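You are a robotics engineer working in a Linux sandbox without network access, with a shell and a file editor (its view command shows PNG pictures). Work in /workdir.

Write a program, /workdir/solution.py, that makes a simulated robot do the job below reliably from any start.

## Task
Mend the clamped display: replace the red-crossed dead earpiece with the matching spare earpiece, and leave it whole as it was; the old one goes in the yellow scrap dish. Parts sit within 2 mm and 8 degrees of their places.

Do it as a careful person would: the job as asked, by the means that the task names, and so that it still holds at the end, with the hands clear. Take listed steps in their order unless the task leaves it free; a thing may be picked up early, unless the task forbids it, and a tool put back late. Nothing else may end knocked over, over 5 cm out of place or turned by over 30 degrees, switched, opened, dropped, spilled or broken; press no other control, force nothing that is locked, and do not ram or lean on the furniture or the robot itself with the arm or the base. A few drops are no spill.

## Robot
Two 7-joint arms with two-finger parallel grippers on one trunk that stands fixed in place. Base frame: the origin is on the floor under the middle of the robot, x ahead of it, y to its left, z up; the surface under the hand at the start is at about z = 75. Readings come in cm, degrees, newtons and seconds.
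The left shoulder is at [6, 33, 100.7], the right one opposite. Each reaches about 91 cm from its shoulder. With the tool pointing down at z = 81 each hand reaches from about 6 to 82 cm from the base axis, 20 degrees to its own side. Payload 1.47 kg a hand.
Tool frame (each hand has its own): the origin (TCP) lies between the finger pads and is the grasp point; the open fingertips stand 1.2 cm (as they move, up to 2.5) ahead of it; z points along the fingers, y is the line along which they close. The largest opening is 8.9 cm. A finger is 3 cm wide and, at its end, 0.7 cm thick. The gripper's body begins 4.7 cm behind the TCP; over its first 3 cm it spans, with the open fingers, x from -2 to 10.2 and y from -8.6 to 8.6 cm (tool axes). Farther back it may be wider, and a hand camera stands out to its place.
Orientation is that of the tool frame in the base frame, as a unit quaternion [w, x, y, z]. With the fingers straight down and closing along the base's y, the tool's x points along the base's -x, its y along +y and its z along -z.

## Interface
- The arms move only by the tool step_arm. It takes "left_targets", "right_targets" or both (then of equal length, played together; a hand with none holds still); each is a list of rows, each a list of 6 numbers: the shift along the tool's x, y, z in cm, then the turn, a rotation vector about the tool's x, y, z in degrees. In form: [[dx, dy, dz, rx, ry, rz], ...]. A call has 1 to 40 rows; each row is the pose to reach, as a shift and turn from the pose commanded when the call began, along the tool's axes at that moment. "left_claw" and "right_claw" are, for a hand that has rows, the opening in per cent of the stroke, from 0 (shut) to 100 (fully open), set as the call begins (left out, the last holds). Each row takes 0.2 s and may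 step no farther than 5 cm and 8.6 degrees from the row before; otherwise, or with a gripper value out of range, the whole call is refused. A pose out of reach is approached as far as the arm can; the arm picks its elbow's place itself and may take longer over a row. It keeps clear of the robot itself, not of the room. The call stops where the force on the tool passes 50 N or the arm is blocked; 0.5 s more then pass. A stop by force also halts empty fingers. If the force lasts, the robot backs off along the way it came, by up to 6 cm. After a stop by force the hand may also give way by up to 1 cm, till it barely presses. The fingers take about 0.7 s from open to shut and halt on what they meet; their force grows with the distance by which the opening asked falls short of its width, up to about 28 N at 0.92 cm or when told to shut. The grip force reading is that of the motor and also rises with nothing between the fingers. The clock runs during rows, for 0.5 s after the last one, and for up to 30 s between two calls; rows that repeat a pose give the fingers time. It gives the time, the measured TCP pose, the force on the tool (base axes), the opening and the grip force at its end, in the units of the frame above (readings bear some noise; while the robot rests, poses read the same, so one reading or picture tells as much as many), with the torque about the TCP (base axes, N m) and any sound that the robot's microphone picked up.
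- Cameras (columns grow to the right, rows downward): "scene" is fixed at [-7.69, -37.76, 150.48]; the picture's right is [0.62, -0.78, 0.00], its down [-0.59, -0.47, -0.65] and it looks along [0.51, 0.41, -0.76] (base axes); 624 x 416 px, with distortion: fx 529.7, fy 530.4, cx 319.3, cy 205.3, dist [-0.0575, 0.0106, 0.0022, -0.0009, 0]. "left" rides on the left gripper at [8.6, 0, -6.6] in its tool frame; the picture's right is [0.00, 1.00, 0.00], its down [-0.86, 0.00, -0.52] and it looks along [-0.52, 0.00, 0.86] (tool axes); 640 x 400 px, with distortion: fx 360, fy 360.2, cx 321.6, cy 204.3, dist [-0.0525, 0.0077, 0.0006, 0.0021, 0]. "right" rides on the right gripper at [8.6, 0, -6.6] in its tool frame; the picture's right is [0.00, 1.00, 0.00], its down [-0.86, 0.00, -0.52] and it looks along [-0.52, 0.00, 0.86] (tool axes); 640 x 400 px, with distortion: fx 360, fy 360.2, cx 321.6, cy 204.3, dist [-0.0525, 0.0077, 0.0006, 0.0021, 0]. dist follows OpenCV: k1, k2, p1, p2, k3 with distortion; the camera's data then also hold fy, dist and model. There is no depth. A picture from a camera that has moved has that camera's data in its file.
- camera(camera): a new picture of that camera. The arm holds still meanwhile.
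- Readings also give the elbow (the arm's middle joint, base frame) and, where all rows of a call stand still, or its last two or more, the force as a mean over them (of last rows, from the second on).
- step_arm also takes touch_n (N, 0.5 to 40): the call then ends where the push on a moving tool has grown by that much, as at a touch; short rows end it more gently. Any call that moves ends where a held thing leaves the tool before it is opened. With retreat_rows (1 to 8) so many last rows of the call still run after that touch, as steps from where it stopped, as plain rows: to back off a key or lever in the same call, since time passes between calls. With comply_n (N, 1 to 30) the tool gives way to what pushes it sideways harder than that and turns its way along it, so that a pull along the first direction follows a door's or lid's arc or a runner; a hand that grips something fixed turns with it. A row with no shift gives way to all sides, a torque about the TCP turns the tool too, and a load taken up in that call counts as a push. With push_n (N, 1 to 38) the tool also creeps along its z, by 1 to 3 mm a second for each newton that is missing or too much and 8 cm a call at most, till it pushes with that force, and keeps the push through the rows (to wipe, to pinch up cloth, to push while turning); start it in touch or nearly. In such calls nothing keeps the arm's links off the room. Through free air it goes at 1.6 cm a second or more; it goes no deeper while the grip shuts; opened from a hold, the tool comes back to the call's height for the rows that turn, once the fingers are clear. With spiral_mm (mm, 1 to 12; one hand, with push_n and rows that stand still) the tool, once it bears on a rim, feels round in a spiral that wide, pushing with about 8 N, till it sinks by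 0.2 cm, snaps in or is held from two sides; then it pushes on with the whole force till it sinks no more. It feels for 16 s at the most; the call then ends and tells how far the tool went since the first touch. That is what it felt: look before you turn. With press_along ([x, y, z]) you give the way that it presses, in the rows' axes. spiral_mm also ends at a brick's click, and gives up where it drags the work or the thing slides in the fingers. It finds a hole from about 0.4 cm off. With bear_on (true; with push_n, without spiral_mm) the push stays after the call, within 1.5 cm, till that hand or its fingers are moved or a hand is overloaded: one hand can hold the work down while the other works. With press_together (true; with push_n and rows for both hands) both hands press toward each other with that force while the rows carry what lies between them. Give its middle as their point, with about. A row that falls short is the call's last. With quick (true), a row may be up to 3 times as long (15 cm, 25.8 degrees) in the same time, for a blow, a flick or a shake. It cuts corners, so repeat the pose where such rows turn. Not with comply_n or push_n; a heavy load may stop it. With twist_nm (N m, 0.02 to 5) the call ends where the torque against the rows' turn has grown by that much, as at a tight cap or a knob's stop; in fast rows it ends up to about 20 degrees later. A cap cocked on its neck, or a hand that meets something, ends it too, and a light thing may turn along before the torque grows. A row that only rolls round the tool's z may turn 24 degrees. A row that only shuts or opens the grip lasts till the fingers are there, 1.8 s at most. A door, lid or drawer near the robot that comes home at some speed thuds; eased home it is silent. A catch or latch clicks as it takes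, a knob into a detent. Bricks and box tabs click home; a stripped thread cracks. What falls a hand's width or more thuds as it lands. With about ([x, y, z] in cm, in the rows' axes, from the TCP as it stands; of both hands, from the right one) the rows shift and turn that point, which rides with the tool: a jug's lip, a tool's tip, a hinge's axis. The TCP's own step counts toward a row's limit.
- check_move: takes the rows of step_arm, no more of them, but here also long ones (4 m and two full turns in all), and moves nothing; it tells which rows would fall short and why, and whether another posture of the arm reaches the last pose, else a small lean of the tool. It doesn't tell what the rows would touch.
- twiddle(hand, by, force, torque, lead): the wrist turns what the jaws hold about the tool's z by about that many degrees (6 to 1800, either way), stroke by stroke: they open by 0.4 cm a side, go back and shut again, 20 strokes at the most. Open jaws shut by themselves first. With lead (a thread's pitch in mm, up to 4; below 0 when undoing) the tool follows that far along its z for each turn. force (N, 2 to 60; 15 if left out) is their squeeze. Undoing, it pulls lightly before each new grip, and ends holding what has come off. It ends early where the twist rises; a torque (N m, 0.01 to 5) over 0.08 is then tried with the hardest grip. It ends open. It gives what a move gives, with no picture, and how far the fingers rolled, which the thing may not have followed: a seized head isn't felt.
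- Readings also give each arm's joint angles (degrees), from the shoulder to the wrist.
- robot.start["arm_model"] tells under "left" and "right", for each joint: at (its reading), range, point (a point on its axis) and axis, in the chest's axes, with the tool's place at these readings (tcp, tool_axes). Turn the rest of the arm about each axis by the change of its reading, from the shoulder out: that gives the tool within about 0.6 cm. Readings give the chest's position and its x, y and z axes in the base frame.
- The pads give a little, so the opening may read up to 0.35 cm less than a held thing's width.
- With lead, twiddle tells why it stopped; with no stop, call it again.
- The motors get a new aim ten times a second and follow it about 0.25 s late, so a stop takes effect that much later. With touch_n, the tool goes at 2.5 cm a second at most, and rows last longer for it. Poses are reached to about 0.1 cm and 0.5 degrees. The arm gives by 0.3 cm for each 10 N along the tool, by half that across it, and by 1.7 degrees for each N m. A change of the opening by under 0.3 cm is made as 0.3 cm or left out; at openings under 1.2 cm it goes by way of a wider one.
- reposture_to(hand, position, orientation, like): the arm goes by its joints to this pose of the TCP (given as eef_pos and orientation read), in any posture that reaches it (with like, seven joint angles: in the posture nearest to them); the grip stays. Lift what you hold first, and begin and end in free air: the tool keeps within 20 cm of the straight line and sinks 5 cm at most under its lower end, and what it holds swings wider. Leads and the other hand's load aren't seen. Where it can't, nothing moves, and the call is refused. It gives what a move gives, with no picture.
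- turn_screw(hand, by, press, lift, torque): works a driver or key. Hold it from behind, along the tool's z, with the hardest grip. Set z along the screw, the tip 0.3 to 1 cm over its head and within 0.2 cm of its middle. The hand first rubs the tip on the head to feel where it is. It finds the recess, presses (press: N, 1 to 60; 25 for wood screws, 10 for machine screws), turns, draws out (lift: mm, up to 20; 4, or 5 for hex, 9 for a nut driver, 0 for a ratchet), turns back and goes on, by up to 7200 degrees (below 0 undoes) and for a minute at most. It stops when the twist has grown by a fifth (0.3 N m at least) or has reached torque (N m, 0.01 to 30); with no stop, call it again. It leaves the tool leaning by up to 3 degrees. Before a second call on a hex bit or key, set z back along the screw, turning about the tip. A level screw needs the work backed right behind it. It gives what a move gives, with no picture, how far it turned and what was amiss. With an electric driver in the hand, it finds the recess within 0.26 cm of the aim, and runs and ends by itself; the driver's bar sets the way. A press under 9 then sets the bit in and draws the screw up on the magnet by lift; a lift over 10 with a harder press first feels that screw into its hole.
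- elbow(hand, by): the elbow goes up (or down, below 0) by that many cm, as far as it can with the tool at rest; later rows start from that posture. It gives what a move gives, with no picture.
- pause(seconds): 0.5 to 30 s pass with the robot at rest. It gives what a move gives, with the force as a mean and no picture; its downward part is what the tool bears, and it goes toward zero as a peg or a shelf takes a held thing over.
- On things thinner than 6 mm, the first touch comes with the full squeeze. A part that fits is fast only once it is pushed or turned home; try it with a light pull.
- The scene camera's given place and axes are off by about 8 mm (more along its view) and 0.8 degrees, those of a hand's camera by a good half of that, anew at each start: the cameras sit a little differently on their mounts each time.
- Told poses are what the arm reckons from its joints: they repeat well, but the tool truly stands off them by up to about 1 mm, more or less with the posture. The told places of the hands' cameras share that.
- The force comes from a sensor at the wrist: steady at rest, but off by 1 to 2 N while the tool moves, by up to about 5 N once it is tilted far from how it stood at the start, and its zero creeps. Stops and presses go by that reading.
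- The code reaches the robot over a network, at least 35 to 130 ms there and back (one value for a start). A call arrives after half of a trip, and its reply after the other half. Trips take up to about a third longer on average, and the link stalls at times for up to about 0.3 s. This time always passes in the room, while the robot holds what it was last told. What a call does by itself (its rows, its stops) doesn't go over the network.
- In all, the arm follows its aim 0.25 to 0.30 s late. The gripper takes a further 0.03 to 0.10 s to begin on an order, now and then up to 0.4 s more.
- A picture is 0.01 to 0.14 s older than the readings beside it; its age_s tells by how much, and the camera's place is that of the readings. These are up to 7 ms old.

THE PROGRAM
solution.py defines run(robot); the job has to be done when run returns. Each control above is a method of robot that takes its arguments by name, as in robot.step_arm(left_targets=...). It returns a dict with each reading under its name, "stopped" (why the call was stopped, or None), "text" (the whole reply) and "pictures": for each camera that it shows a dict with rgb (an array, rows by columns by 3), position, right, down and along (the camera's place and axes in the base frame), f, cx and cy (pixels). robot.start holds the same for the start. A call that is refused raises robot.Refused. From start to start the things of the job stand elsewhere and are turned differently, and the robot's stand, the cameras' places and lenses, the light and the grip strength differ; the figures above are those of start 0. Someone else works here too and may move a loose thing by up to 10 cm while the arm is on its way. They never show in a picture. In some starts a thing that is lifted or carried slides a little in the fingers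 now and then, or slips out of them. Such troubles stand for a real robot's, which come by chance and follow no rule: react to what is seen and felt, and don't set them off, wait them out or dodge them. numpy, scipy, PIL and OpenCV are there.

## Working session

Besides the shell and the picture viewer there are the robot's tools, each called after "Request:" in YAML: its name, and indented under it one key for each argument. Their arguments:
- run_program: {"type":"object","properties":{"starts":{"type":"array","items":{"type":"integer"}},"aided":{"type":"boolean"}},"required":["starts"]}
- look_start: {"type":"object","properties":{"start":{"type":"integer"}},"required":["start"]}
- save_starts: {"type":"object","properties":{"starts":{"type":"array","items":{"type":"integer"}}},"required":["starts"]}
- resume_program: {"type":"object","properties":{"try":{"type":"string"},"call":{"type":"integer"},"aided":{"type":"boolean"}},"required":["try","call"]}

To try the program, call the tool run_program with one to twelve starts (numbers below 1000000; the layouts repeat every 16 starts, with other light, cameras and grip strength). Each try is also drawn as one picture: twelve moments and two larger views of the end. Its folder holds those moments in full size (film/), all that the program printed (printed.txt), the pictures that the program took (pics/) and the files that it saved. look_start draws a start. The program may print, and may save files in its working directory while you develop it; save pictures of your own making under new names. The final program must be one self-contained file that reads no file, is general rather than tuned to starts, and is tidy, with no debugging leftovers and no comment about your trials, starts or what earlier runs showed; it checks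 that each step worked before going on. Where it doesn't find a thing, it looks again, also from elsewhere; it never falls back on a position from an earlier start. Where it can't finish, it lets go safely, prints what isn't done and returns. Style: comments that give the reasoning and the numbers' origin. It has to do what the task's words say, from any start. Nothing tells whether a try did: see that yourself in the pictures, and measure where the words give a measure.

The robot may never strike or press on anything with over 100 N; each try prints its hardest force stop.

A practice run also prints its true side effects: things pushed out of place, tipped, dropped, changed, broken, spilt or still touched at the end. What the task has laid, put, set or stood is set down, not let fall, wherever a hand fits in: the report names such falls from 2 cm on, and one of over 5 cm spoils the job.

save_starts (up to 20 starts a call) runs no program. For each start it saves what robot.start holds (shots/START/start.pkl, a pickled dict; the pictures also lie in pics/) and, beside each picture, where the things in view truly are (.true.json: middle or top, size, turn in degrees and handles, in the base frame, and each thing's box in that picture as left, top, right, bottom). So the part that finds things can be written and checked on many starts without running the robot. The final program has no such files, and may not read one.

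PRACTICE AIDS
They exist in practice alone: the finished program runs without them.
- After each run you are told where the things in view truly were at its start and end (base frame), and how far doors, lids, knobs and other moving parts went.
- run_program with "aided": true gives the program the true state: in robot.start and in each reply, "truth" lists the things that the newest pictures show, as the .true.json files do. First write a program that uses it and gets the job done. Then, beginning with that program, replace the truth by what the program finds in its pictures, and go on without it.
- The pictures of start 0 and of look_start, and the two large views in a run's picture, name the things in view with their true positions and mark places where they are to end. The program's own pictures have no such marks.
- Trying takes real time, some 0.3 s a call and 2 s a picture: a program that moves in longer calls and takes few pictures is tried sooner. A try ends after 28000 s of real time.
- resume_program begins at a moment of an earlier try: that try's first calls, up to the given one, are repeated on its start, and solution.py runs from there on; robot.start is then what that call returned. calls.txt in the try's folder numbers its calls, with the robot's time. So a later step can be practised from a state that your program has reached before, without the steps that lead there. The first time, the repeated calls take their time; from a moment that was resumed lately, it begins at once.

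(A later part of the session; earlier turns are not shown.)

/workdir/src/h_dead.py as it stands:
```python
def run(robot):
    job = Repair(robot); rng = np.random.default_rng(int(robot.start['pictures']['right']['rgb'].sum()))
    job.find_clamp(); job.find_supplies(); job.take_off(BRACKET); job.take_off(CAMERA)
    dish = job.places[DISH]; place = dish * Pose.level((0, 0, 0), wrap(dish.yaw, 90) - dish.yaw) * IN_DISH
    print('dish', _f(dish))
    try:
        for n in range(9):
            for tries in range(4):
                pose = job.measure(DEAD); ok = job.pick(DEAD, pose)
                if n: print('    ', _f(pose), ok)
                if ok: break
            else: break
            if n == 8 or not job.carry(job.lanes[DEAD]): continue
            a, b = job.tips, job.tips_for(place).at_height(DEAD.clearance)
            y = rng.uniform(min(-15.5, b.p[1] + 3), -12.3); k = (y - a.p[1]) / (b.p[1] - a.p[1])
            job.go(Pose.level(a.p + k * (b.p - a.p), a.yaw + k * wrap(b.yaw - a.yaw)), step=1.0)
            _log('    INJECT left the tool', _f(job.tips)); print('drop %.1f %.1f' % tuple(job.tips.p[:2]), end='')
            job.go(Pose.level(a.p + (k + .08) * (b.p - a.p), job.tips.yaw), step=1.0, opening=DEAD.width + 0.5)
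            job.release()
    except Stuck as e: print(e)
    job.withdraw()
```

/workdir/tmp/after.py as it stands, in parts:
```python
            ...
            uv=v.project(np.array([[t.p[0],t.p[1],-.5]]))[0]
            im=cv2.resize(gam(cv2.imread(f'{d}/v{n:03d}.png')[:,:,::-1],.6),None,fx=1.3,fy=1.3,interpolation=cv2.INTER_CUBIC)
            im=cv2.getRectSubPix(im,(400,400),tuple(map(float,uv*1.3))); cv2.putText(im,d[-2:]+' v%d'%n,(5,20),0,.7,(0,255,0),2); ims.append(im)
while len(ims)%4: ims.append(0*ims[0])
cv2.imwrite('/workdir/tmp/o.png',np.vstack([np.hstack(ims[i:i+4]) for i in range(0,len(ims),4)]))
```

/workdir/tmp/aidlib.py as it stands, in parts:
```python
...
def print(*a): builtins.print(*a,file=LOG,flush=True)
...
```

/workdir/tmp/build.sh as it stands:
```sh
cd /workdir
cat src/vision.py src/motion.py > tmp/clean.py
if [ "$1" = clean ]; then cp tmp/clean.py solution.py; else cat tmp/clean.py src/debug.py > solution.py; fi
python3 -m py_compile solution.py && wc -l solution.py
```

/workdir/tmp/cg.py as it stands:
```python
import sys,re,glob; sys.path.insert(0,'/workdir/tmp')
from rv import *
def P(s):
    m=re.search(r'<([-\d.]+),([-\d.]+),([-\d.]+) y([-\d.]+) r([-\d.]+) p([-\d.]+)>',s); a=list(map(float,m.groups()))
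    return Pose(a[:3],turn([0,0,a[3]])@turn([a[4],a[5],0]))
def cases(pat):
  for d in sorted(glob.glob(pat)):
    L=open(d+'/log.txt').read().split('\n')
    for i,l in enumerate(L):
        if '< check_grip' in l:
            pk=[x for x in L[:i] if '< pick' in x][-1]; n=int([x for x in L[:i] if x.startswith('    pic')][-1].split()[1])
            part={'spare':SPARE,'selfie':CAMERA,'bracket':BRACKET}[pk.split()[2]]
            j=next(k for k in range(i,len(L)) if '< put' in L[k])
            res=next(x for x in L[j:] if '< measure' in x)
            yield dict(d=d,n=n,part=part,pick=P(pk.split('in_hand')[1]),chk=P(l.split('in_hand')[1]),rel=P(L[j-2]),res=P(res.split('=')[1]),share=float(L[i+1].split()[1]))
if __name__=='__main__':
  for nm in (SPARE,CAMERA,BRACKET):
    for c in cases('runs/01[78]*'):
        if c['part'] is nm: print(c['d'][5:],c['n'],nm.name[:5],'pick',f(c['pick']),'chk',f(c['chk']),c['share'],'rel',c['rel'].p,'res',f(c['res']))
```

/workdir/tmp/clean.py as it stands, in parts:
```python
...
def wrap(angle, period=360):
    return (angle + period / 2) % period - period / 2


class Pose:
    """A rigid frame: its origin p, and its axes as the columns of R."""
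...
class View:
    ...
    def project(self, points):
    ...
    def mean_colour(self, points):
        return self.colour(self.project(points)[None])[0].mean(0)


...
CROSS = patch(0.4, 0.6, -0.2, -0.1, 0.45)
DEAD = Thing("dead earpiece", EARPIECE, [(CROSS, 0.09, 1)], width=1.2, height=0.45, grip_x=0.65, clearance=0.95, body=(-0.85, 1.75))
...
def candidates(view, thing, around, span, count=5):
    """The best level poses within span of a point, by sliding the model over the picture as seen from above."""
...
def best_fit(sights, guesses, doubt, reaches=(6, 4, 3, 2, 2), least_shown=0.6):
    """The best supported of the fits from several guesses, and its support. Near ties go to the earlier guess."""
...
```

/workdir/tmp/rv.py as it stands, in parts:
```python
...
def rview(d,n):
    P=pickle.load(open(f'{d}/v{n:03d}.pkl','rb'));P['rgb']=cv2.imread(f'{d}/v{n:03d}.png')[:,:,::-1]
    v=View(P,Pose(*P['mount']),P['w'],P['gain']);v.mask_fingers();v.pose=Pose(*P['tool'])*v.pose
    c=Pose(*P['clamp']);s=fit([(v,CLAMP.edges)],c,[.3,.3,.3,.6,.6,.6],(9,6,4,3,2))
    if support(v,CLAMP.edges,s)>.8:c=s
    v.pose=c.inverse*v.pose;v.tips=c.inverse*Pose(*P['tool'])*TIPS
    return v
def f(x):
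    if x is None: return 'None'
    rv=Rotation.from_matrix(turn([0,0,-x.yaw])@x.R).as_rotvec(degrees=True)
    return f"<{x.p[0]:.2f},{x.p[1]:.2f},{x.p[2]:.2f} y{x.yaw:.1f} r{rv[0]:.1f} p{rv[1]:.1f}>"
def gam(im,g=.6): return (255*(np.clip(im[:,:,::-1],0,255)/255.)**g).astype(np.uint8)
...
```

Request:
run_program:
  starts: [32,35,38,41]

```text
start 32: the program ran to its end; ended at 577 s after 356 calls; force stops 0; side effects: none; picture: runs/025_start32/film.png
truly, at the start (base frame, cm): matching spare earpiece middle [33.3, -7.1, 76.2], turned -100.0 degrees; earpiece bracket middle [43.2, -8.0, 77.1], turned -90.0 degrees; red-crossed dead earpiece middle [44.4, -9.0, 76.9], turned -90.0 degrees; yellow scrap dish top [36.3, -26.7, 75.4], turned -69.0 degrees; test button middle [54.5, 12.5, 77.3], slid to -0.0 (shut 0.0, open 0.2); curing button middle [57.0, -34.0, 81.3], slid to -0.0 (shut 0.0, open 0.2); glue brush middle [52.0, 3.8, 75.4], turned -90.0 degrees; speaker tester middle [57.5, 15.5, 76.3], turned -90.0 degrees; charging pad middle [59.5, 3.2, 75.5], turned -90.0 degrees; cleaner lid middle [63.3, -13.5, 86.7], turned to -0.0 degrees (shut 0.0, open 105.0); heat dial middle [55.3, 26.4, 77.9], turned to 0.0 degrees (shut 0.0, open 180.0); logic board middle [53.5, -6.0, 75.1], turned -86.0 degrees; yellow scrap dish middle [36.3, -26.7, 75.8], turned -69.0 degrees; slim earpiece speaker middle [71.3, 8.9, 75.6], turned -80.0 degrees; broad spare earpiece middle [34.1, -1.5, 76.2], turned -100.0 degrees; curing box middle [63.5, -30.5, 78.1], turned -90.0 degrees
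truly, at the end (base frame, cm): matching spare earpiece middle [33.2, -6.9, 76.2], turned -100.0 degrees; selfie camera middle [46.7, -14.0, 77.0], turned -90.0 degrees; earpiece bracket middle [43.7, -1.5, 75.4], turned -90.0 degrees; red-crossed dead earpiece middle [37.6, -20.6, 76.2], turned -68.0 degrees; yellow scrap dish top [36.6, -26.4, 75.4], turned -68.0 degrees; narrow spare earpiece middle [32.4, -11.9, 76.2], turned -100.0 degrees; yellow scrap dish middle [36.6, -26.4, 75.8], turned -68.0 degrees; red spares mat middle [32.8, -8.7, 75.5], turned -100.0 degrees; broad spare earpiece middle [34.1, -1.3, 76.2], turned -100.0 degrees; glue pot lid middle [53.8, -20.3, 76.6], turned -90.0 degrees; ultraviolet glue pot middle [53.8, -20.3, 75.9], turned -90.0 degrees; logic board middle [53.5, -13.5, 75.1], turned -95.0 degrees; cleaner start button middle [57.6, -18.5, 78.3], slid to -0.0 (shut 0.0, open 0.2); logic board middle [53.5, -6.0, 75.1], turned -86.0 degrees; cleaner lid middle [63.3, -13.5, 86.7], turned to -0.0 degrees (shut 0.0, open 105.0); heat dial middle [55.3, 26.4, 77.9], turned to 0.0 degrees (shut 0.0, open 180.0)
truly, parts that move: test button slides from 0 (shut) to 2 (open) mm: -0 at the start, -0 to -0 on the way, -0 at the end; curing button slides from 0 (shut) to 2 (open) mm: -0 at the start, -0 to -0 on the way, -0 at the end; cleaner lid turns from 0 (shut) to 105 (open) degrees: -0 at the start, -0 to -0 on the way, -0 at the end; heat dial turns from 0 (shut) to 180 (open) degrees: 0 at the start, 0 to 0 on the way, 0 at the end; curing drawer slides from 0 (shut) to 150 (open) mm: 0 at the start, 0 to 0 on the way, 0 at the end; cleaner start button slides from 0 (shut) to 2 (open) mm: -0 at the start, -0 to -0 on the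 way, -0 at the end; heating plate switch turns from -9 (shut) to 9 (open) degrees: -9 at the start, -9 to -9 on the way, -9 at the end; swabs drawer slides from 0 (shut) to 95 (open) mm: 0 at the start, 0 to 0 on the way, 0 at the end
dish <-6.92,-18.75,-1.54 y21.1 r-0.6 p-1.4>
drop -4.2 -13.1     <-4.85,-13.26,-1.11 y24.6 r-17.3 p-35.7> False
     <-6.92,-12.76,-1.15 y22.1 r-44.7 p1.2> False
     <-6.85,-12.79,-1.30 y22.0 r-44.4 p-0.3> False
the dead earpiece doesn't show clearly

start 35: the program ran to its end; ended at 256 s after 176 calls; force stops 0; side effects: none; picture: runs/025_start35/film.png
truly, at the start (base frame, cm): matching spare earpiece middle [32.8, -0.3, 76.2], turned -92.0 degrees; earpiece bracket middle [43.2, -3.0, 77.1], turned -90.0 degrees; red-crossed dead earpiece middle [44.4, -4.0, 76.9], turned -90.0 degrees; yellow scrap dish top [44.3, -25.4, 75.4], turned -81.0 degrees; test button middle [54.5, 17.5, 77.3], slid to -0.0 (shut 0.0, open 0.2); curing button middle [57.0, -29.0, 81.3], slid to -0.0 (shut 0.0, open 0.2); yellow scrap dish middle [44.3, -25.4, 75.8], turned -81.0 degrees; glue brush middle [52.0, 8.8, 75.4], turned -90.0 degrees; broad spare earpiece middle [32.9, 5.4, 76.2], turned -92.0 degrees; cleaner lid middle [63.3, -8.5, 86.7], turned to -0.0 degrees (shut 0.0, open 105.0); charging pad middle [59.5, 8.2, 75.5], turned -90.0 degrees; logic board middle [53.5, -1.0, 75.1], turned -86.0 degrees; glue pot lid middle [53.8, -15.3, 76.6], turned -90.0 degrees; speaker tester middle [57.5, 20.5, 76.3], turned -90.0 degrees; ultraviolet glue pot middle [53.8, -15.3, 75.9], turned -90.0 degrees; cleaner start button middle [57.6, -13.5, 78.3], slid to -0.0 (shut 0.0, open 0.2)
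truly, at the end (base frame, cm): matching spare earpiece middle [32.8, -0.3, 76.2], turned -92.0 degrees; selfie camera middle [46.7, -8.9, 77.0], turned -90.0 degrees; earpiece bracket middle [43.7, 3.5, 75.4], turned -90.0 degrees; red-crossed dead earpiece middle [45.2, -21.2, 75.2], turned -77.0 degrees; yellow scrap dish top [44.5, -26.8, 75.4], turned -85.0 degrees; yellow scrap dish middle [44.5, -26.8, 75.8], turned -85.0 degrees; curing button middle [57.0, -29.0, 81.3], slid to -0.0 (shut 0.0, open 0.2); glue pot lid middle [53.8, -15.3, 76.6], turned -90.0 degrees; ultraviolet glue pot middle [53.8, -15.3, 75.9], turned -90.0 degrees; cleaner start button middle [57.6, -13.5, 78.3], slid to -0.0 (shut 0.0, open 0.2); cleaner lid middle [63.3, -8.5, 86.7], turned to -0.0 degrees (shut 0.0, open 105.0); curing drawer middle [60.4, -25.5, 76.5], slid to 0.0 (shut 0.0, open 15.0); logic board middle [53.5, -8.5, 75.1], turned -95.0 degrees; curing box middle [63.5, -25.5, 78.1], turned -90.0 degrees; narrow spare earpiece middle [32.7, -5.4, 76.2], turned -92.0 degrees; ultrasonic cleaner middle [63.5, -8.5, 80.7], turned -90.0 degrees
truly, parts that move: test button slides from 0 (shut) to 2 (open) mm: -0 at the start, -0 to -0 on the way, -0 at the end; curing button slides from 0 (shut) to 2 (open) mm: -0 at the start, -0 to -0 on the way, -0 at the end; cleaner lid turns from 0 (shut) to 105 (open) degrees: -0 at the start, -0 to -0 on the way, -0 at the end; cleaner start button slides from 0 (shut) to 2 (open) mm: -0 at the start, -0 to -0 on the way, -0 at the end; curing drawer slides from 0 (shut) to 150 (open) mm: 0 at the start, 0 to 0 on the way, 0 at the end; heat dial turns from 0 (shut) to 180 (open) degrees: 0 at the start, 0 to 0 on the way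, 0 at the end
dish <0.99,-22.47,-1.55 y8.8 r0.2 p-1.0>
drop 0.0 -17.4     <0.51,-17.36,-1.59 y12.8 r-0.2 p1.1> False
     <0.26,-15.88,-1.75 y11.5 r0.4 p-0.1> False
     <0.58,-17.43,-1.73 y11.7 r0.7 p0.0> False
     <0.21,-16.01,-1.68 y11.1 r0.9 p0.6> False

start 38: the program ran to its end; ended at 238 s after 158 calls; force stops 0; side effects: none; picture: runs/025_start38/film.png
truly, at the start (base frame, cm): matching spare earpiece middle [42.3, 0.4, 76.2], turned -85.0 degrees; earpiece bracket middle [53.2, -3.0, 77.1], turned -90.0 degrees; red-crossed dead earpiece middle [54.4, -4.0, 76.9], turned -90.0 degrees; yellow scrap dish top [53.6, -27.6, 75.4], turned -124.0 degrees; curing button middle [67.0, -29.0, 81.3], slid to -0.0 (shut 0.0, open 0.2); broad spare earpiece middle [41.7, 6.0, 76.2], turned -85.0 degrees; yellow scrap dish middle [53.6, -27.6, 75.8], turned -124.0 degrees; red spares mat middle [42.3, -1.4, 75.5], turned -85.0 degrees; narrow spare earpiece middle [42.8, -4.7, 76.2], turned -85.0 degrees; curing drawer middle [70.4, -25.5, 76.5], slid to 0.0 (shut 0.0, open 15.0); curing box middle [73.5, -25.5, 78.1], turned -90.0 degrees; glue brush middle [62.0, 8.8, 75.4], turned -90.0 degrees; glue pot lid middle [63.8, -15.3, 76.6], turned -90.0 degrees; yellow microfibre cloth middle [69.8, -41.2, 75.1], its own corners [[61.6, -33.3, 75.1], [61.9, -49.0, 75.1], [77.6, -49.0, 75.1], [77.3, -33.2, 75.1]], 100% lying open; test button middle [64.5, 17.5, 77.3], slid to -0.0 (shut 0.0, open 0.2); cleaner start button middle [67.6, -13.5, 78.3], slid to -0.0 (shut 0.0, open 0.2)
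truly, at the end (base frame, cm): matching spare earpiece middle [42.3, 0.4, 76.2], turned -85.0 degrees; selfie camera middle [56.8, -9.0, 77.0], turned -90.0 degrees; earpiece bracket middle [53.7, 3.5, 75.4], turned -90.0 degrees; red-crossed dead earpiece middle [54.1, -22.4, 76.1], turned -103.0 degrees; yellow scrap dish top [53.8, -27.4, 75.4], turned -124.0 degrees; yellow scrap dish middle [53.8, -27.4, 75.8], turned -124.0 degrees; curing button middle [67.0, -29.0, 81.3], slid to -0.0 (shut 0.0, open 0.2); glue pot lid middle [63.8, -15.3, 76.6], turned -90.0 degrees; ultraviolet glue pot middle [63.8, -15.3, 75.9], turned -90.0 degrees; cleaner start button middle [67.6, -13.5, 78.3], slid to -0.0 (shut 0.0, open 0.2); curing drawer middle [70.4, -25.5, 76.5], slid to 0.0 (shut 0.0, open 15.0); cleaner lid middle [73.3, -8.5, 86.7], turned to -0.0 degrees (shut 0.0, open 105.0); logic board middle [63.5, -8.5, 75.1], turned -95.0 degrees; curing box middle [73.5, -25.5, 78.1], turned -90.0 degrees; narrow spare earpiece middle [42.8, -4.7, 76.2], turned -85.0 degrees; ultrasonic cleaner middle [73.5, -8.5, 80.7], turned -90.0 degrees
truly, parts that move: curing button slides from 0 (shut) to 2 (open) mm: -0 at the start, -0 to -0 on the way, -0 at the end; curing drawer slides from 0 (shut) to 150 (open) mm: 0 at the start, 0 to 0 on the way, 0 at the end; test button slides from 0 (shut) to 2 (open) mm: -0 at the start, -0 to -0 on the way, -0 at the end; cleaner start button slides from 0 (shut) to 2 (open) mm: -0 at the start, -0 to -0 on the way, -0 at the end; cleaner lid turns from 0 (shut) to 105 (open) degrees: -0 at the start, -0 to -0 on the way, -0 at the end; swabs drawer slides from 0 (shut) to 95 (open) mm: 0 at the start, 0 to 0 on the way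, 0 at the end
dish <0.32,-24.58,-1.65 y-34.4 r0.1 p-0.9>
drop -0.0 -17.4     <-0.22,-18.39,-1.37 y-16.7 r-33.8 p0.3> False
     <-0.22,-18.42,-1.41 y-16.2 r-33.5 p0.1> False
the dead earpiece doesn't show clearly

start 41: the program ran to its end; ended at 253 s after 170 calls; force stops 0; side effects: none; picture: runs/025_start41/film.png
truly, at the start (base frame, cm): matching spare earpiece middle [37.2, 1.6, 76.2], turned -93.0 degrees; earpiece bracket middle [48.2, -3.0, 77.1], turned -90.0 degrees; red-crossed dead earpiece middle [49.4, -4.0, 76.9], turned -90.0 degrees; yellow scrap dish top [50.1, -25.6, 75.4], turned -65.0 degrees; broad spare earpiece middle [37.4, 7.2, 76.2], turned -93.0 degrees; curing button middle [62.0, -29.0, 81.3], slid to -0.0 (shut 0.0, open 0.2); yellow scrap dish middle [50.1, -25.6, 75.8], turned -65.0 degrees; red spares mat middle [37.0, -0.3, 75.5], turned -93.0 degrees; narrow spare earpiece middle [37.0, -3.5, 76.2], turned -93.0 degrees; glue pot lid middle [58.8, -15.3, 76.6], turned -90.0 degrees; glue brush middle [57.0, 8.8, 75.4], turned -90.0 degrees; curing drawer middle [65.4, -25.5, 76.5], slid to 0.0 (shut 0.0, open 15.0); ultraviolet glue pot middle [58.8, -15.3, 75.9], turned -90.0 degrees; curing box middle [68.5, -25.5, 78.1], turned -90.0 degrees; test button middle [59.5, 17.5, 77.3], slid to -0.0 (shut 0.0, open 0.2); cleaner start button middle [62.6, -13.5, 78.3], slid to -0.0 (shut 0.0, open 0.2)
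truly, at the end (base frame, cm): matching spare earpiece middle [37.2, 1.6, 76.2], turned -93.0 degrees; selfie camera middle [51.7, -9.0, 77.0], turned -90.0 degrees; earpiece bracket middle [48.7, 3.5, 75.4], turned -90.0 degrees; red-crossed dead earpiece middle [49.8, -20.8, 76.1], turned -91.0 degrees; yellow scrap dish top [50.1, -25.7, 75.4], turned -65.0 degrees; yellow scrap dish middle [50.1, -25.7, 75.8], turned -65.0 degrees; glue pot lid middle [58.8, -15.3, 76.6], turned -90.0 degrees; curing button middle [62.0, -29.0, 81.3], slid to -0.0 (shut 0.0, open 0.2); ultraviolet glue pot middle [58.8, -15.3, 75.9], turned -90.0 degrees; cleaner start button middle [62.6, -13.5, 78.3], slid to -0.0 (shut 0.0, open 0.2); cleaner lid middle [68.3, -8.5, 86.7], turned to -0.0 degrees (shut 0.0, open 105.0); logic board middle [58.5, -8.5, 75.1], turned -95.0 degrees; curing drawer middle [65.4, -25.5, 76.5], slid to 0.0 (shut 0.0, open 15.0); curing box middle [68.5, -25.5, 78.1], turned -90.0 degrees; ultrasonic cleaner middle [68.5, -8.5, 80.7], turned -90.0 degrees; narrow spare earpiece middle [37.0, -3.5, 76.2], turned -93.0 degrees
truly, parts that move: curing button slides from 0 (shut) to 2 (open) mm: -0 at the start, -0 to -0 on the way, -0 at the end; curing drawer slides from 0 (shut) to 150 (open) mm: 0 at the start, 0 to 0 on the way, 0 at the end; test button slides from 0 (shut) to 2 (open) mm: -0 at the start, -0 to -0 on the way, -0 at the end; cleaner start button slides from 0 (shut) to 2 (open) mm: -0 at the start, -0 to -0 on the way, -0 at the end; cleaner lid turns from 0 (shut) to 105 (open) degrees: -0 at the start, -0 to -0 on the way, -0 at the end; heat dial turns from 0 (shut) to 180 (open) degrees: 0 at the start, 0 to 0 on the way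, 0 at the end
dish <1.69,-22.63,-1.45 y25.3 r-0.2 p-0.6>
drop 0.2 -17.0     <0.19,-16.80,-1.42 y-1.7 r-33.5 p-0.1> False
     <0.27,-16.86,-1.35 y-1.5 r-33.1 p-0.4> False
the dead earpiece doesn't show clearly
```

```bash
cd /workdir && cat > tmp/seq.py <<'E'
"first far picture after the drop, and the last far picture, cropped about the last find"
import sys,re,glob; sys.path.insert(0,'/workdir/tmp')
from cg import *
rows=[[],[]]
for d in sorted(sum([glob.glob(a) for a in sys.argv[1:]],[])):
    L=open(d+'/log.txt').read().split('\n')
    i=max(k for k,l in enumerate(L) if 'left the tool' in l)
    pose=P([l for l in L[i:] if '< find' in l or 'INJECT' in l][0])
    pose=Pose(pose.p*[1,1,0]+[0,0,-1.2])
    ns=[int(x.split()[1]) for x in L[i:] if x.startswith('    pic')]
    far=[n for n in ns if abs(rview(d,n).pose.p[2]-11.3)<1 and rview(d,n).opening>5]
    for r,n in zip(rows,(far[0],far[-1])):
        v=rview(d,n); uv=v.project(pose.p[None])[0]
        im=cv2.resize(gam(cv2.imread(f'{d}/v{n:03d}.png')[:,:,::-1],.7),None,fx=1.5,fy=1.5,interpolation=cv2.INTER_CUBIC)
        im=cv2.getRectSubPix(im,(400,360),tuple(map(float,uv*1.5))); cv2.putText(im,d[-2:]+' v%d'%n,(5,20),0,.7,(0,255,0),2); r.append(im)
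cv2.imwrite('/workdir/tmp/o.png',np.vstack([np.hstack(r) for r in rows]))
E
python3 tmp/seq.py 'runs/025*'
```

```text
(no output)
```

View /workdir/tmp/o.png

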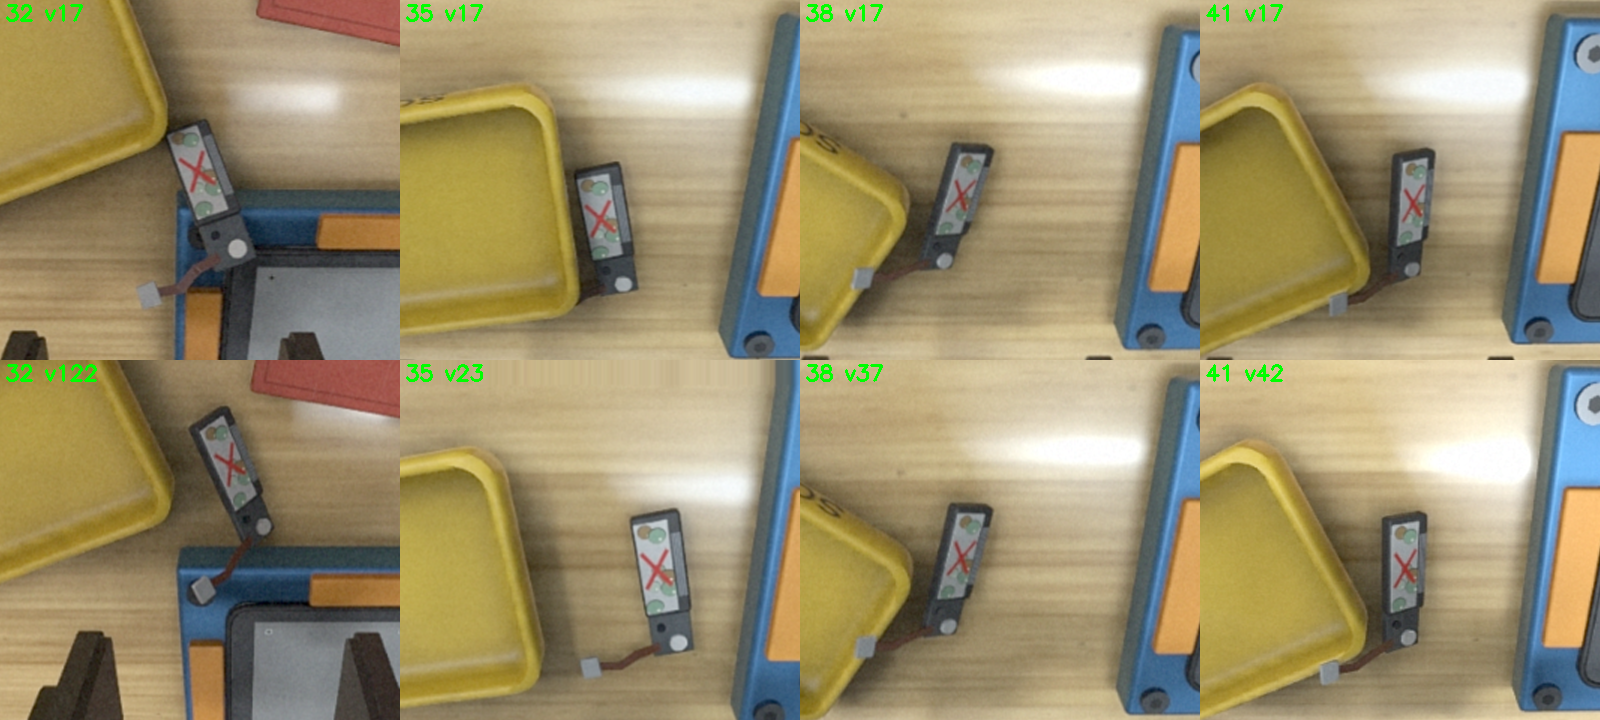

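```bash
cd /workdir && for s in 38 35; do echo == $s; awk '/INJECT/{f=1} f' runs/025_start$s/log.txt | grep -v -E "clamp <|pic |< find|w 5\.[23]" | cut -c1-135 | sed "s/F \[[^]]*\]//; s/{'touch_n': /t/" | head -$([ $s = 38 ] && echo 30 || echo 62) | tail -$([ $s = 38 ] && echo 28 || echo 30); done
```

```text
== 38
      97.8 n2 <0.06,-18.59,0.93 y-20.6 r0.1 p-0.0>  w 2.04  
      98.8 n2 <0.08,-18.60,2.19 y-20.6 r-0.5 p0.1>  w 2.04  
    detect dead earpiece <-0.29,-18.39,-1.22 y-16.7 r-33.8 p1.5> [0.94 0.94 0.74 0.64]
      102.7 n4 <0.31,-18.53,2.34 y-16.8 r0.0 p-0.0>  w 2.04  
      104.4 n4 <0.39,-18.41,0.01 y-16.8 r0.0 p-0.0>  w 2.04 t6} 
  < measure dead earpiece = <-0.22,-18.39,-1.37 y-16.7 r-33.8 p0.3>
    share 0.92
      105.6 n2 <0.48,-18.45,0.01 y-16.8 r0.0 p-0.0>  w 2.04  
      106.7 n4 <0.48,-18.45,-0.17 y-16.4 r-0.5 p0.6>  w 2.04 t4} ['stopped in row 3 ']
      107.9 n30 <0.44,-18.43,-0.17 y-16.4 r-0.5 p0.6>  w 2.04 t1.5} ['stopped in row 3 ']
      109.0 n30 <0.48,-18.44,-0.17 y-16.4 r-0.5 p0.6>  w 2.04 t1.5} ['stopped in row 3 ']
      110.1 n30 <0.45,-18.46,-0.17 y-16.4 r-0.3 p0.5>  w 2.04 t1.5} ['stopped in row 3 ']
      111.2 n2 <0.39,-18.46,2.33 y-16.3 r0.1 p-0.1>  w 2.04  
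      112.2 n2 <0.00,-19.96,2.30 y-16.8 r0.1 p-0.1>  w 0.0  
      114.9 n12 <-0.03,-19.99,-0.23 y-16.8 r-0.3 p0.5>  w 0.0 t4} ['stopped in row 11']
      116.0 n26 <-0.01,-19.98,-0.23 y-16.8 r-0.3 p0.5>  w 0.0 t1.5} ['stopped in row 3 ']
      117.2 n26 <-0.00,-19.98,-0.23 y-16.8 r-0.3 p0.5>  w 0.0 t1.5} ['stopped in row 3 ']
      118.4 n26 <0.01,-19.97,-0.23 y-16.8 r-0.3 p0.5>  w 0.0 t1.5} ['stopped in row 3 ']
      119.4 n2 <-0.04,-20.00,2.26 y-16.8 r0.1 p-0.1>  w 0.0  
      120.7 n3 <0.89,-16.98,2.33 y-16.8 r0.1 p-0.0>  w 0.0  
      123.7 n12 <0.93,-16.91,-0.92 y-16.8 r0.2 p0.0>  w 0.0 t4} 
      127.1 n14 <0.84,-16.90,-1.58 y-16.4 r-0.3 p0.0>  w 0.0 t1.5} 
      128.3 n3 <0.88,-16.99,2.26 y-16.4 r0.1 p-0.0>  w 0.0  
      129.3 n2 <0.54,-18.04,2.35 y-16.8 r0.2 p0.5>  w 0.0  
      132.1 n11 <0.53,-18.04,-0.47 y-16.8 r0.1 p0.1>  w 0.0 t4} 
      134.8 n14 <0.55,-18.06,-0.99 y-16.3 r-0.4 p0.2>  w 0.0 t1.5} ['stopped in row 11']
      137.1 n8 <1.05,-16.55,-1.82 y-16.3 r-0.4 p0.2>  w 0.0 {'push_n': 3} 
      138.3 n3 <1.02,-16.58,2.59 y-16.3 r0.0 p-0.3>  w 0.0  
== 35
    detect dead earpiece <0.29,-15.87,-1.84 y11.5 r0.1 p-0.7> [1.   0.98 0.62 0.46]
      139.1 n3 <0.80,-15.66,2.26 y11.2 r0.0 p0.2>  w 2.05  
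      141.1 n4 <0.99,-15.72,-0.54 y11.7 r0.5 p-0.2>  w 2.0 t6} 
  < measure dead earpiece = <0.26,-15.88,-1.75 y11.5 r0.4 p-0.1>
    share 0.95
      142.3 n2 <0.88,-15.83,-0.73 y11.3 r-0.4 p0.1>  w 2.0  
      143.3 n3 <0.87,-15.81,-0.71 y11.3 r-0.5 p0.1>  w 2.0 t4} ['stopped in row 2 ']
      144.5 n27 <0.87,-15.81,-0.71 y11.3 r-0.5 p0.1>  w 2.0 t1.5} ['stopped in row 3 ']
      145.6 n27 <0.89,-15.80,-0.69 y11.3 r-0.5 p0.1>  w 2.0 t1.5} ['stopped in row 3 ']
      146.7 n28 <0.87,-15.81,-0.74 y11.7 r-0.1 p0.3>  w 2.0 t1.5} ['stopped in row 3 ']
      148.0 n3 <0.86,-15.68,2.28 y11.8 r0.2 p-0.2>  w 2.05  
      149.0 n2 <1.21,-17.38,2.36 y11.3 r-0.1 p0.3>  w 0.0  
      152.4 n14 <1.24,-17.31,-1.00 y11.2 r-0.1 p0.3>  w 0.0 t4} ['stopped in row 14']
      153.5 n19 <1.24,-17.30,-1.00 y11.3 r-0.1 p0.3>  w 0.0 t1.5} ['stopped in row 3 ']
      154.7 n19 <1.25,-17.30,-1.00 y11.3 r-0.1 p0.3>  w 0.0 t1.5} ['stopped in row 3 ']
      155.9 n19 <1.26,-17.30,-1.00 y11.3 r-0.1 p0.3>  w 0.0 t1.5} ['stopped in row 3 ']
      157.1 n3 <1.26,-17.27,2.28 y11.3 r0.0 p-0.2>  w 0.0  
      158.3 n3 <0.62,-14.17,2.28 y11.3 r0.0 p-0.2>  w 0.0  
      160.9 n13 <0.56,-14.24,-0.04 y11.8 r-0.2 p0.3>  w 0.0 t4} ['stopped in row 10']
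      162.1 n35 <0.57,-14.23,-0.03 y11.8 r-0.2 p0.3>  w 0.0 t1.5} ['stopped in row 3 ']
      163.4 n35 <0.58,-14.23,-0.03 y11.8 r-0.2 p0.3>  w 0.0 t1.5} ['stopped in row 3 ']
      164.5 n35 <0.59,-14.24,-0.03 y11.8 r-0.2 p0.3>  w 0.0 t1.5} ['stopped in row 3 ']
      165.5 n2 <0.50,-14.19,2.29 y11.8 r0.5 p0.0>  w 0.0  
      166.5 n2 <1.08,-16.20,2.30 y11.3 r-0.2 p0.3>  w 0.0  
      169.6 n12 <0.90,-16.09,-0.81 y11.8 r0.0 p-0.2>  w 0.0 t4} 
      172.6 n15 <0.99,-16.13,-1.34 y11.3 r0.1 p-0.2>  w 0.0 t1.5} ['stopped in row 12']
      174.8 n8 <1.36,-17.72,-1.36 y11.3 r0.1 p-0.2>  w 0.0 {'push_n': 3} 
      176.0 n3 <1.33,-17.72,2.47 y11.3 r0.0 p0.1>  w 0.0  
  < slide_clear dead earpiece <0.26,-15.88,-1.75 y11.5 r0.4 p-0.1> = None
  < pick dead earpiece <0.26,-15.88,-1.75 y11.5 r0.4 p-0.1> = False in_hand <-0.71,-0.00,-0.14 y0.0 r0.0 p-0.1>
```

```bash
cd /workdir && cat tmp/rv.py tmp/cg.py | head -60; for s in 38 41 32; do echo == $s; awk '/INJECT/{f=1} f' runs/025_start$s/log.txt | grep -E "^    pic|detect dead" | paste -sd' ' | sed 's/    pic/\npic/g' | grep detect | cut -c1-110 | sed 's/detect dead earpiece//' | head -9; done
```

```text
"replay helper: views saved by the debug build"
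import sys,pickle,glob,time
sys.path.insert(0,'/workdir/tmp')
from clean import *
np.set_printoptions(precision=2,suppress=True,linewidth=170)
def rview(d,n):
    P=pickle.load(open(f'{d}/v{n:03d}.pkl','rb'));P['rgb']=cv2.imread(f'{d}/v{n:03d}.png')[:,:,::-1]
    v=View(P,Pose(*P['mount']),P['w'],P['gain']);v.mask_fingers();v.pose=Pose(*P['tool'])*v.pose
    c=Pose(*P['clamp']);s=fit([(v,CLAMP.edges)],c,[.3,.3,.3,.6,.6,.6],(9,6,4,3,2))
    if support(v,CLAMP.edges,s)>.8:c=s
    v.pose=c.inverse*v.pose;v.tips=c.inverse*Pose(*P['tool'])*TIPS
    return v
def f(x):
    if x is None: return 'None'
    rv=Rotation.from_matrix(turn([0,0,-x.yaw])@x.R).as_rotvec(degrees=True)
    return f"<{x.p[0]:.2f},{x.p[1]:.2f},{x.p[2]:.2f} y{x.yaw:.1f} r{rv[0]:.1f} p{rv[1]:.1f}>"
def gam(im,g=.6): return (255*(np.clip(im[:,:,::-1],0,255)/255.)**g).astype(np.uint8)
def draw(view,edges,pose,sc=2,half=None):
    im=cv2.resize(gam(view.rgb,.7),None,fx=sc,fy=sc,interpolation=cv2.INTER_CUBIC)
    uv=(view.project(pose(edges[:,:3]))+.5)*sc-.5
    for a in uv: cv2.circle(im,tuple(np.round(a).astype(int)),1,(0,255,0),-1)
    return im if half is None else cv2.getRectSubPix(im,(2*half,2*half),tuple(map(float,uv.mean(0).round())))
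import sys,re,glob; sys.path.insert(0,'/workdir/tmp')
from rv import *
def P(s):
    m=re.search(r'<([-\d.]+),([-\d.]+),([-\d.]+) y([-\d.]+) r([-\d.]+) p([-\d.]+)>',s); a=list(map(float,m.groups()))
    return Pose(a[:3],turn([0,0,a[3]])@turn([a[4],a[5],0]))
def cases(pat):
  for d in sorted(glob.glob(pat)):
    L=open(d+'/log.txt').read().split('\n')
    for i,l in enumerate(L):
        if '< check_grip' in l:
            pk=[x for x in L[:i] if '< pick' in x][-1]; n=int([x for x in L[:i] if x.startswith('    pic')][-1].split()[1])
            part={'spare':SPARE,'selfie':CAMERA,'bracket':BRACKET}[pk.split()[2]]
            j=next(k for k in range(i,len(L)) if '< put' in L[k])
            res=next(x for x in L[j:] if '< measure' in x)
            yield dict(d=d,n=n,part=part,pick=P(pk.split('in_hand')[1]),chk=P(l.split('in_hand')[1]),rel=P(L[j-2]),res=P(res.split('=')[1]),share=float(L[i+1].split()[1]))
if __name__=='__main__':
  for nm in (SPARE,CAMERA,BRACKET):
    for c in cases('runs/01[78]*'):
        if c['part'] is nm: print(c['d'][5:],c['n'],nm.name[:5],'pick',f(c['pick']),'chk',f(c['chk']),c['share'],'rel',c['rel'].p,'res',f(c['res']))
== 38
pic 17      <-0.29,-18.39,-1.22 y-16.7 r-33.8 p1.5> [0.94 0.94 0.74 0.64] 
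pic 19      None [0.78 0.78 0.6  0.6 ] 
pic 20      <-0.34,-18.42,-1.14 y-16.0 r-33.7 p1.5> [0.94 0.7  0.68 0.68] 
pic 21      <-0.30,-18.42,-1.22 y-16.1 r-33.7 p1.5> [0.88 0.68 0.66 0.66] 
pic 23      None [0.62 0.62 0.52 0.46] 
pic 24      <-0.25,-18.43,-1.21 y-13.8 r-33.8 p0.9> [0.96 0.76 0.72 0.72] 
pic 25      None [0.66 0.66 0.62 0.6 ] 
pic 26      <-0.14,-18.41,-1.58 y-14.0 r-31.3 p-0.6> [0.92 0.78 0.76 0.74] 
pic 27      None [0.6  0.58 0.56 0.56] 
== 41
pic 17      None [0.6  0.6  0.58 0.54] 
pic 18      <0.13,-16.88,-1.24 y-1.7 r-34.9 p0.4> [0.92 0.7  0.7  0.7 ] 
pic 19      <0.23,-16.79,-1.50 y-1.8 r-33.0 p-0.5> [0.96 0.94 0.64 0.58] 
pic 21      None [0.6  0.58 0.58 0.58] 
pic 22      <0.22,-16.96,-1.30 y-1.0 r-33.2 p0.6> [0.98 0.8  0.7  0.62] 
pic 23      None [0.6  0.58 0.56 0.56] 
pic 24      <0.20,-16.99,-1.19 y-1.5 r-34.7 p0.2> [1.   0.86 0.76 0.72] 
pic 25      <0.22,-16.87,-1.22 y-1.5 r-33.7 p0.5> [0.94 0.94 0.64 0.62] 
pic 27      None [0.62 0.62 0.58 0.56] 
== 32
pic 17      <-4.86,-13.26,-1.12 y24.4 r-16.5 p-35.1> [1.   0.7  0.66 0.66] 
pic 19      None [0.74 0.74 0.64 0.64] 
pic 20      None [1.   1.   0.76 0.76] 
pic 21      None [1.   1.   0.74 0.74] 
pic 22      None [0.78 0.76 0.72 0.72] 
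pic 23      <-6.97,-12.65,-1.04 y21.3 r-44.8 p1.5> [0.96 0.96 0.96 0.92] 
pic 24      None [0.74 0.72 0.7  0.7 ] 
pic 25      None [1.   1.   0.78 0.76] 
pic 26      <-6.01,-12.68,-2.64 y22.9 r-29.0 p-3.0> [1.   1.   0.88 0.84] 
```

```bash
cd /workdir && bash tmp/build.sh >/dev/null && cat > tmp/rolled.py <<'E'
import sys; sys.path.insert(0,'/workdir/tmp')
from cg import *
import clean
T={'025_start38':([17,19,20,21,23,24,25,26,27,29,31],'<-0.22,-18.39,-1.37 y-16.7 r-33.8 p0.3>'),
   '025_start41':([17,18,19,21,22,23,24,25,27,29,31],'<0.19,-16.80,-1.42 y-1.7 r-33.5 p-0.1>'),
   '025_start32':([19,20,21,22,23,24,25,26,27,28,29,30],'<-6.92,-12.76,-1.15 y22.1 r-44.7 p1.2>')}
def data():
    for d,(ns,t) in T.items():
        for n in ns:
            v=rview('runs/'+d,n)
            if v.opening>5: yield d,n,v,P(t)
if __name__=='__main__':
  for d,n,v,t in data():
    pose,sh=best_fit([(v,DEAD.edges)],[t],[.7,.7,.7,10,10,10],(9,6,4,3,2,2))
    r,g,_=v.mean_colour(pose(CROSS))
    c=[g_ for l in DEAD.levels for g_ in candidates(v,DEAD,[*t(DEAD.middle)[:2],l],6)]
    C=np.array([[.5,-.15,.45]])
    e=[(np.linalg.norm(v.project(x(C))-v.project(pose(C))),abs(wrap(x.yaw-pose.yaw))) for x in c]; k=int(np.argmin([a+b for a,b in e]))
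    print(d[-2:],n,'h%.0f'%v.pose.p[2],f(pose),'%.2f tint %.2f'%(sh,(r-g)/(r+g+1)),'seed',k,np.round(e[k]))
E
python3 tmp/rolled.py
```

```text
38 17 h12 <-0.31,-18.39,-1.19 y-16.7 r-33.9 p1.8> 0.94 tint 0.43 seed 6 [2. 1.]
38 19 h12 <-0.26,-18.37,-1.22 y-16.0 r-33.8 p1.7> 0.90 tint 0.44 seed 7 [3. 2.]
38 20 h24 <-0.35,-18.42,-1.10 y-16.1 r-34.0 p1.6> 0.94 tint 0.27 seed 5 [1. 2.]
38 21 h12 <-0.30,-18.42,-1.22 y-16.0 r-33.5 p1.5> 0.86 tint 0.43 seed 7 [3. 2.]
38 23 h12 <-0.28,-18.41,-1.20 y-14.2 r-34.0 p1.7> 0.90 tint 0.45 seed 3 [77. 46.]
38 24 h24 <-0.27,-18.43,-1.17 y-13.8 r-33.9 p1.1> 0.96 tint 0.28 seed 5 [2. 2.]
38 25 h12 <-0.26,-18.39,-1.22 y-14.0 r-33.3 p1.8> 0.86 tint 0.44 seed 4 [79. 46.]
38 26 h24 <-0.26,-18.42,-1.25 y-13.8 r-33.0 p0.9> 0.94 tint 0.27 seed 5 [2. 2.]
38 27 h12 <-0.29,-18.42,-1.22 y-14.0 r-33.6 p1.7> 0.92 tint 0.44 seed 8 [3. 2.]
38 29 h12 <-0.28,-18.40,-1.22 y-14.0 r-33.6 p1.7> 0.84 tint 0.44 seed 8 [4. 2.]
38 31 h12 <-0.29,-18.42,-1.19 y-14.0 r-33.9 p2.0> 0.86 tint 0.44 seed 3 [77. 46.]
41 17 h12 <0.17,-16.82,-1.36 y-2.0 r-34.2 p1.1> 0.88 tint 0.48 seed 4 [105.   2.]
41 18 h24 <0.12,-16.87,-1.22 y-1.6 r-34.7 p0.6> 0.94 tint 0.29 seed 5 [1. 2.]
41 19 h12 <0.14,-16.80,-1.29 y-1.8 r-33.6 p1.0> 0.96 tint 0.48 seed 0 [109.   2.]
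41 21 h12 <0.23,-16.89,-1.29 y-1.7 r-34.0 p0.7> 0.96 tint 0.47 seed 0 [111.   2.]
41 22 h24 <0.21,-16.96,-1.28 y-1.1 r-33.3 p0.7> 0.98 tint 0.30 seed 5 [2. 1.]
41 23 h12 <0.20,-16.90,-1.17 y-1.4 r-34.2 p1.1> 0.94 tint 0.47 seed 2 [111.   1.]
41 24 h24 <0.20,-16.99,-1.19 y-1.6 r-34.7 p0.2> 1.00 tint 0.29 seed 5 [1. 4.]
41 25 h12 <0.20,-16.88,-1.19 y-1.5 r-33.8 p0.8> 0.94 tint 0.46 seed 7 [3. 4.]
41 27 h12 <0.20,-16.99,-1.16 y-1.6 r-33.6 p1.3> 0.98 tint 0.48 seed 6 [2. 4.]
41 29 h12 <0.22,-17.03,-1.24 y-1.7 r-33.7 p1.5> 0.92 tint 0.48 seed 1 [113.   2.]
41 31 h24 <0.14,-17.08,-1.13 y-1.1 r-33.7 p0.6> 0.94 tint 0.24 seed 5 [2. 1.]
32 19 h12 <-6.87,-12.77,-1.17 y22.0 r-44.6 p1.2> 0.96 tint 0.48 seed 7 [4. 2.]
32 20 h24 <-7.38,-12.75,0.38 y21.9 r-17.1 p10.5> 0.84 tint 0.13 seed 5 [1. 2.]
32 21 h24 <-7.03,-12.80,-1.01 y22.1 r-45.1 p0.8> 0.94 tint 0.27 seed 5 [2. 2.]
32 22 h24 <-6.83,-13.11,-1.25 y11.6 r-74.2 p4.5> 0.00 tint 0.11 seed 8 [79. 24.]
32 23 h24 <-6.89,-12.74,-1.21 y22.4 r-45.6 p-0.1> 0.96 tint 0.36 seed 0 [1. 2.]
32 24 h12 <-6.90,-12.77,-1.17 y22.1 r-44.7 p0.9> 0.96 tint 0.48 seed 5 [2. 4.]
32 25 h24 <-7.37,-12.69,0.02 y21.5 r-18.9 p8.2> 0.80 tint 0.17 seed 5 [1. 2.]
32 26 h24 <-6.29,-12.70,-2.22 y22.5 r-30.6 p-1.7> 0.80 tint 0.27 seed 5 [0. 1.]
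32 27 h12 <-6.89,-12.77,-1.16 y22.1 r-44.6 p1.1> 0.96 tint 0.50 seed 6 [1. 4.]
32 28 h24 <-7.39,-12.71,0.21 y21.6 r-16.6 p9.6> 0.78 tint 0.14 seed 5 [1. 2.]
32 29 h24 <-7.02,-12.80,-1.02 y22.3 r-44.9 p0.5> 0.94 tint 0.28 seed 5 [1. 2.]
32 30 h12 <-6.90,-12.77,-1.16 y22.1 r-44.8 p1.1> 0.96 tint 0.48 seed 5 [1. 4.]
```

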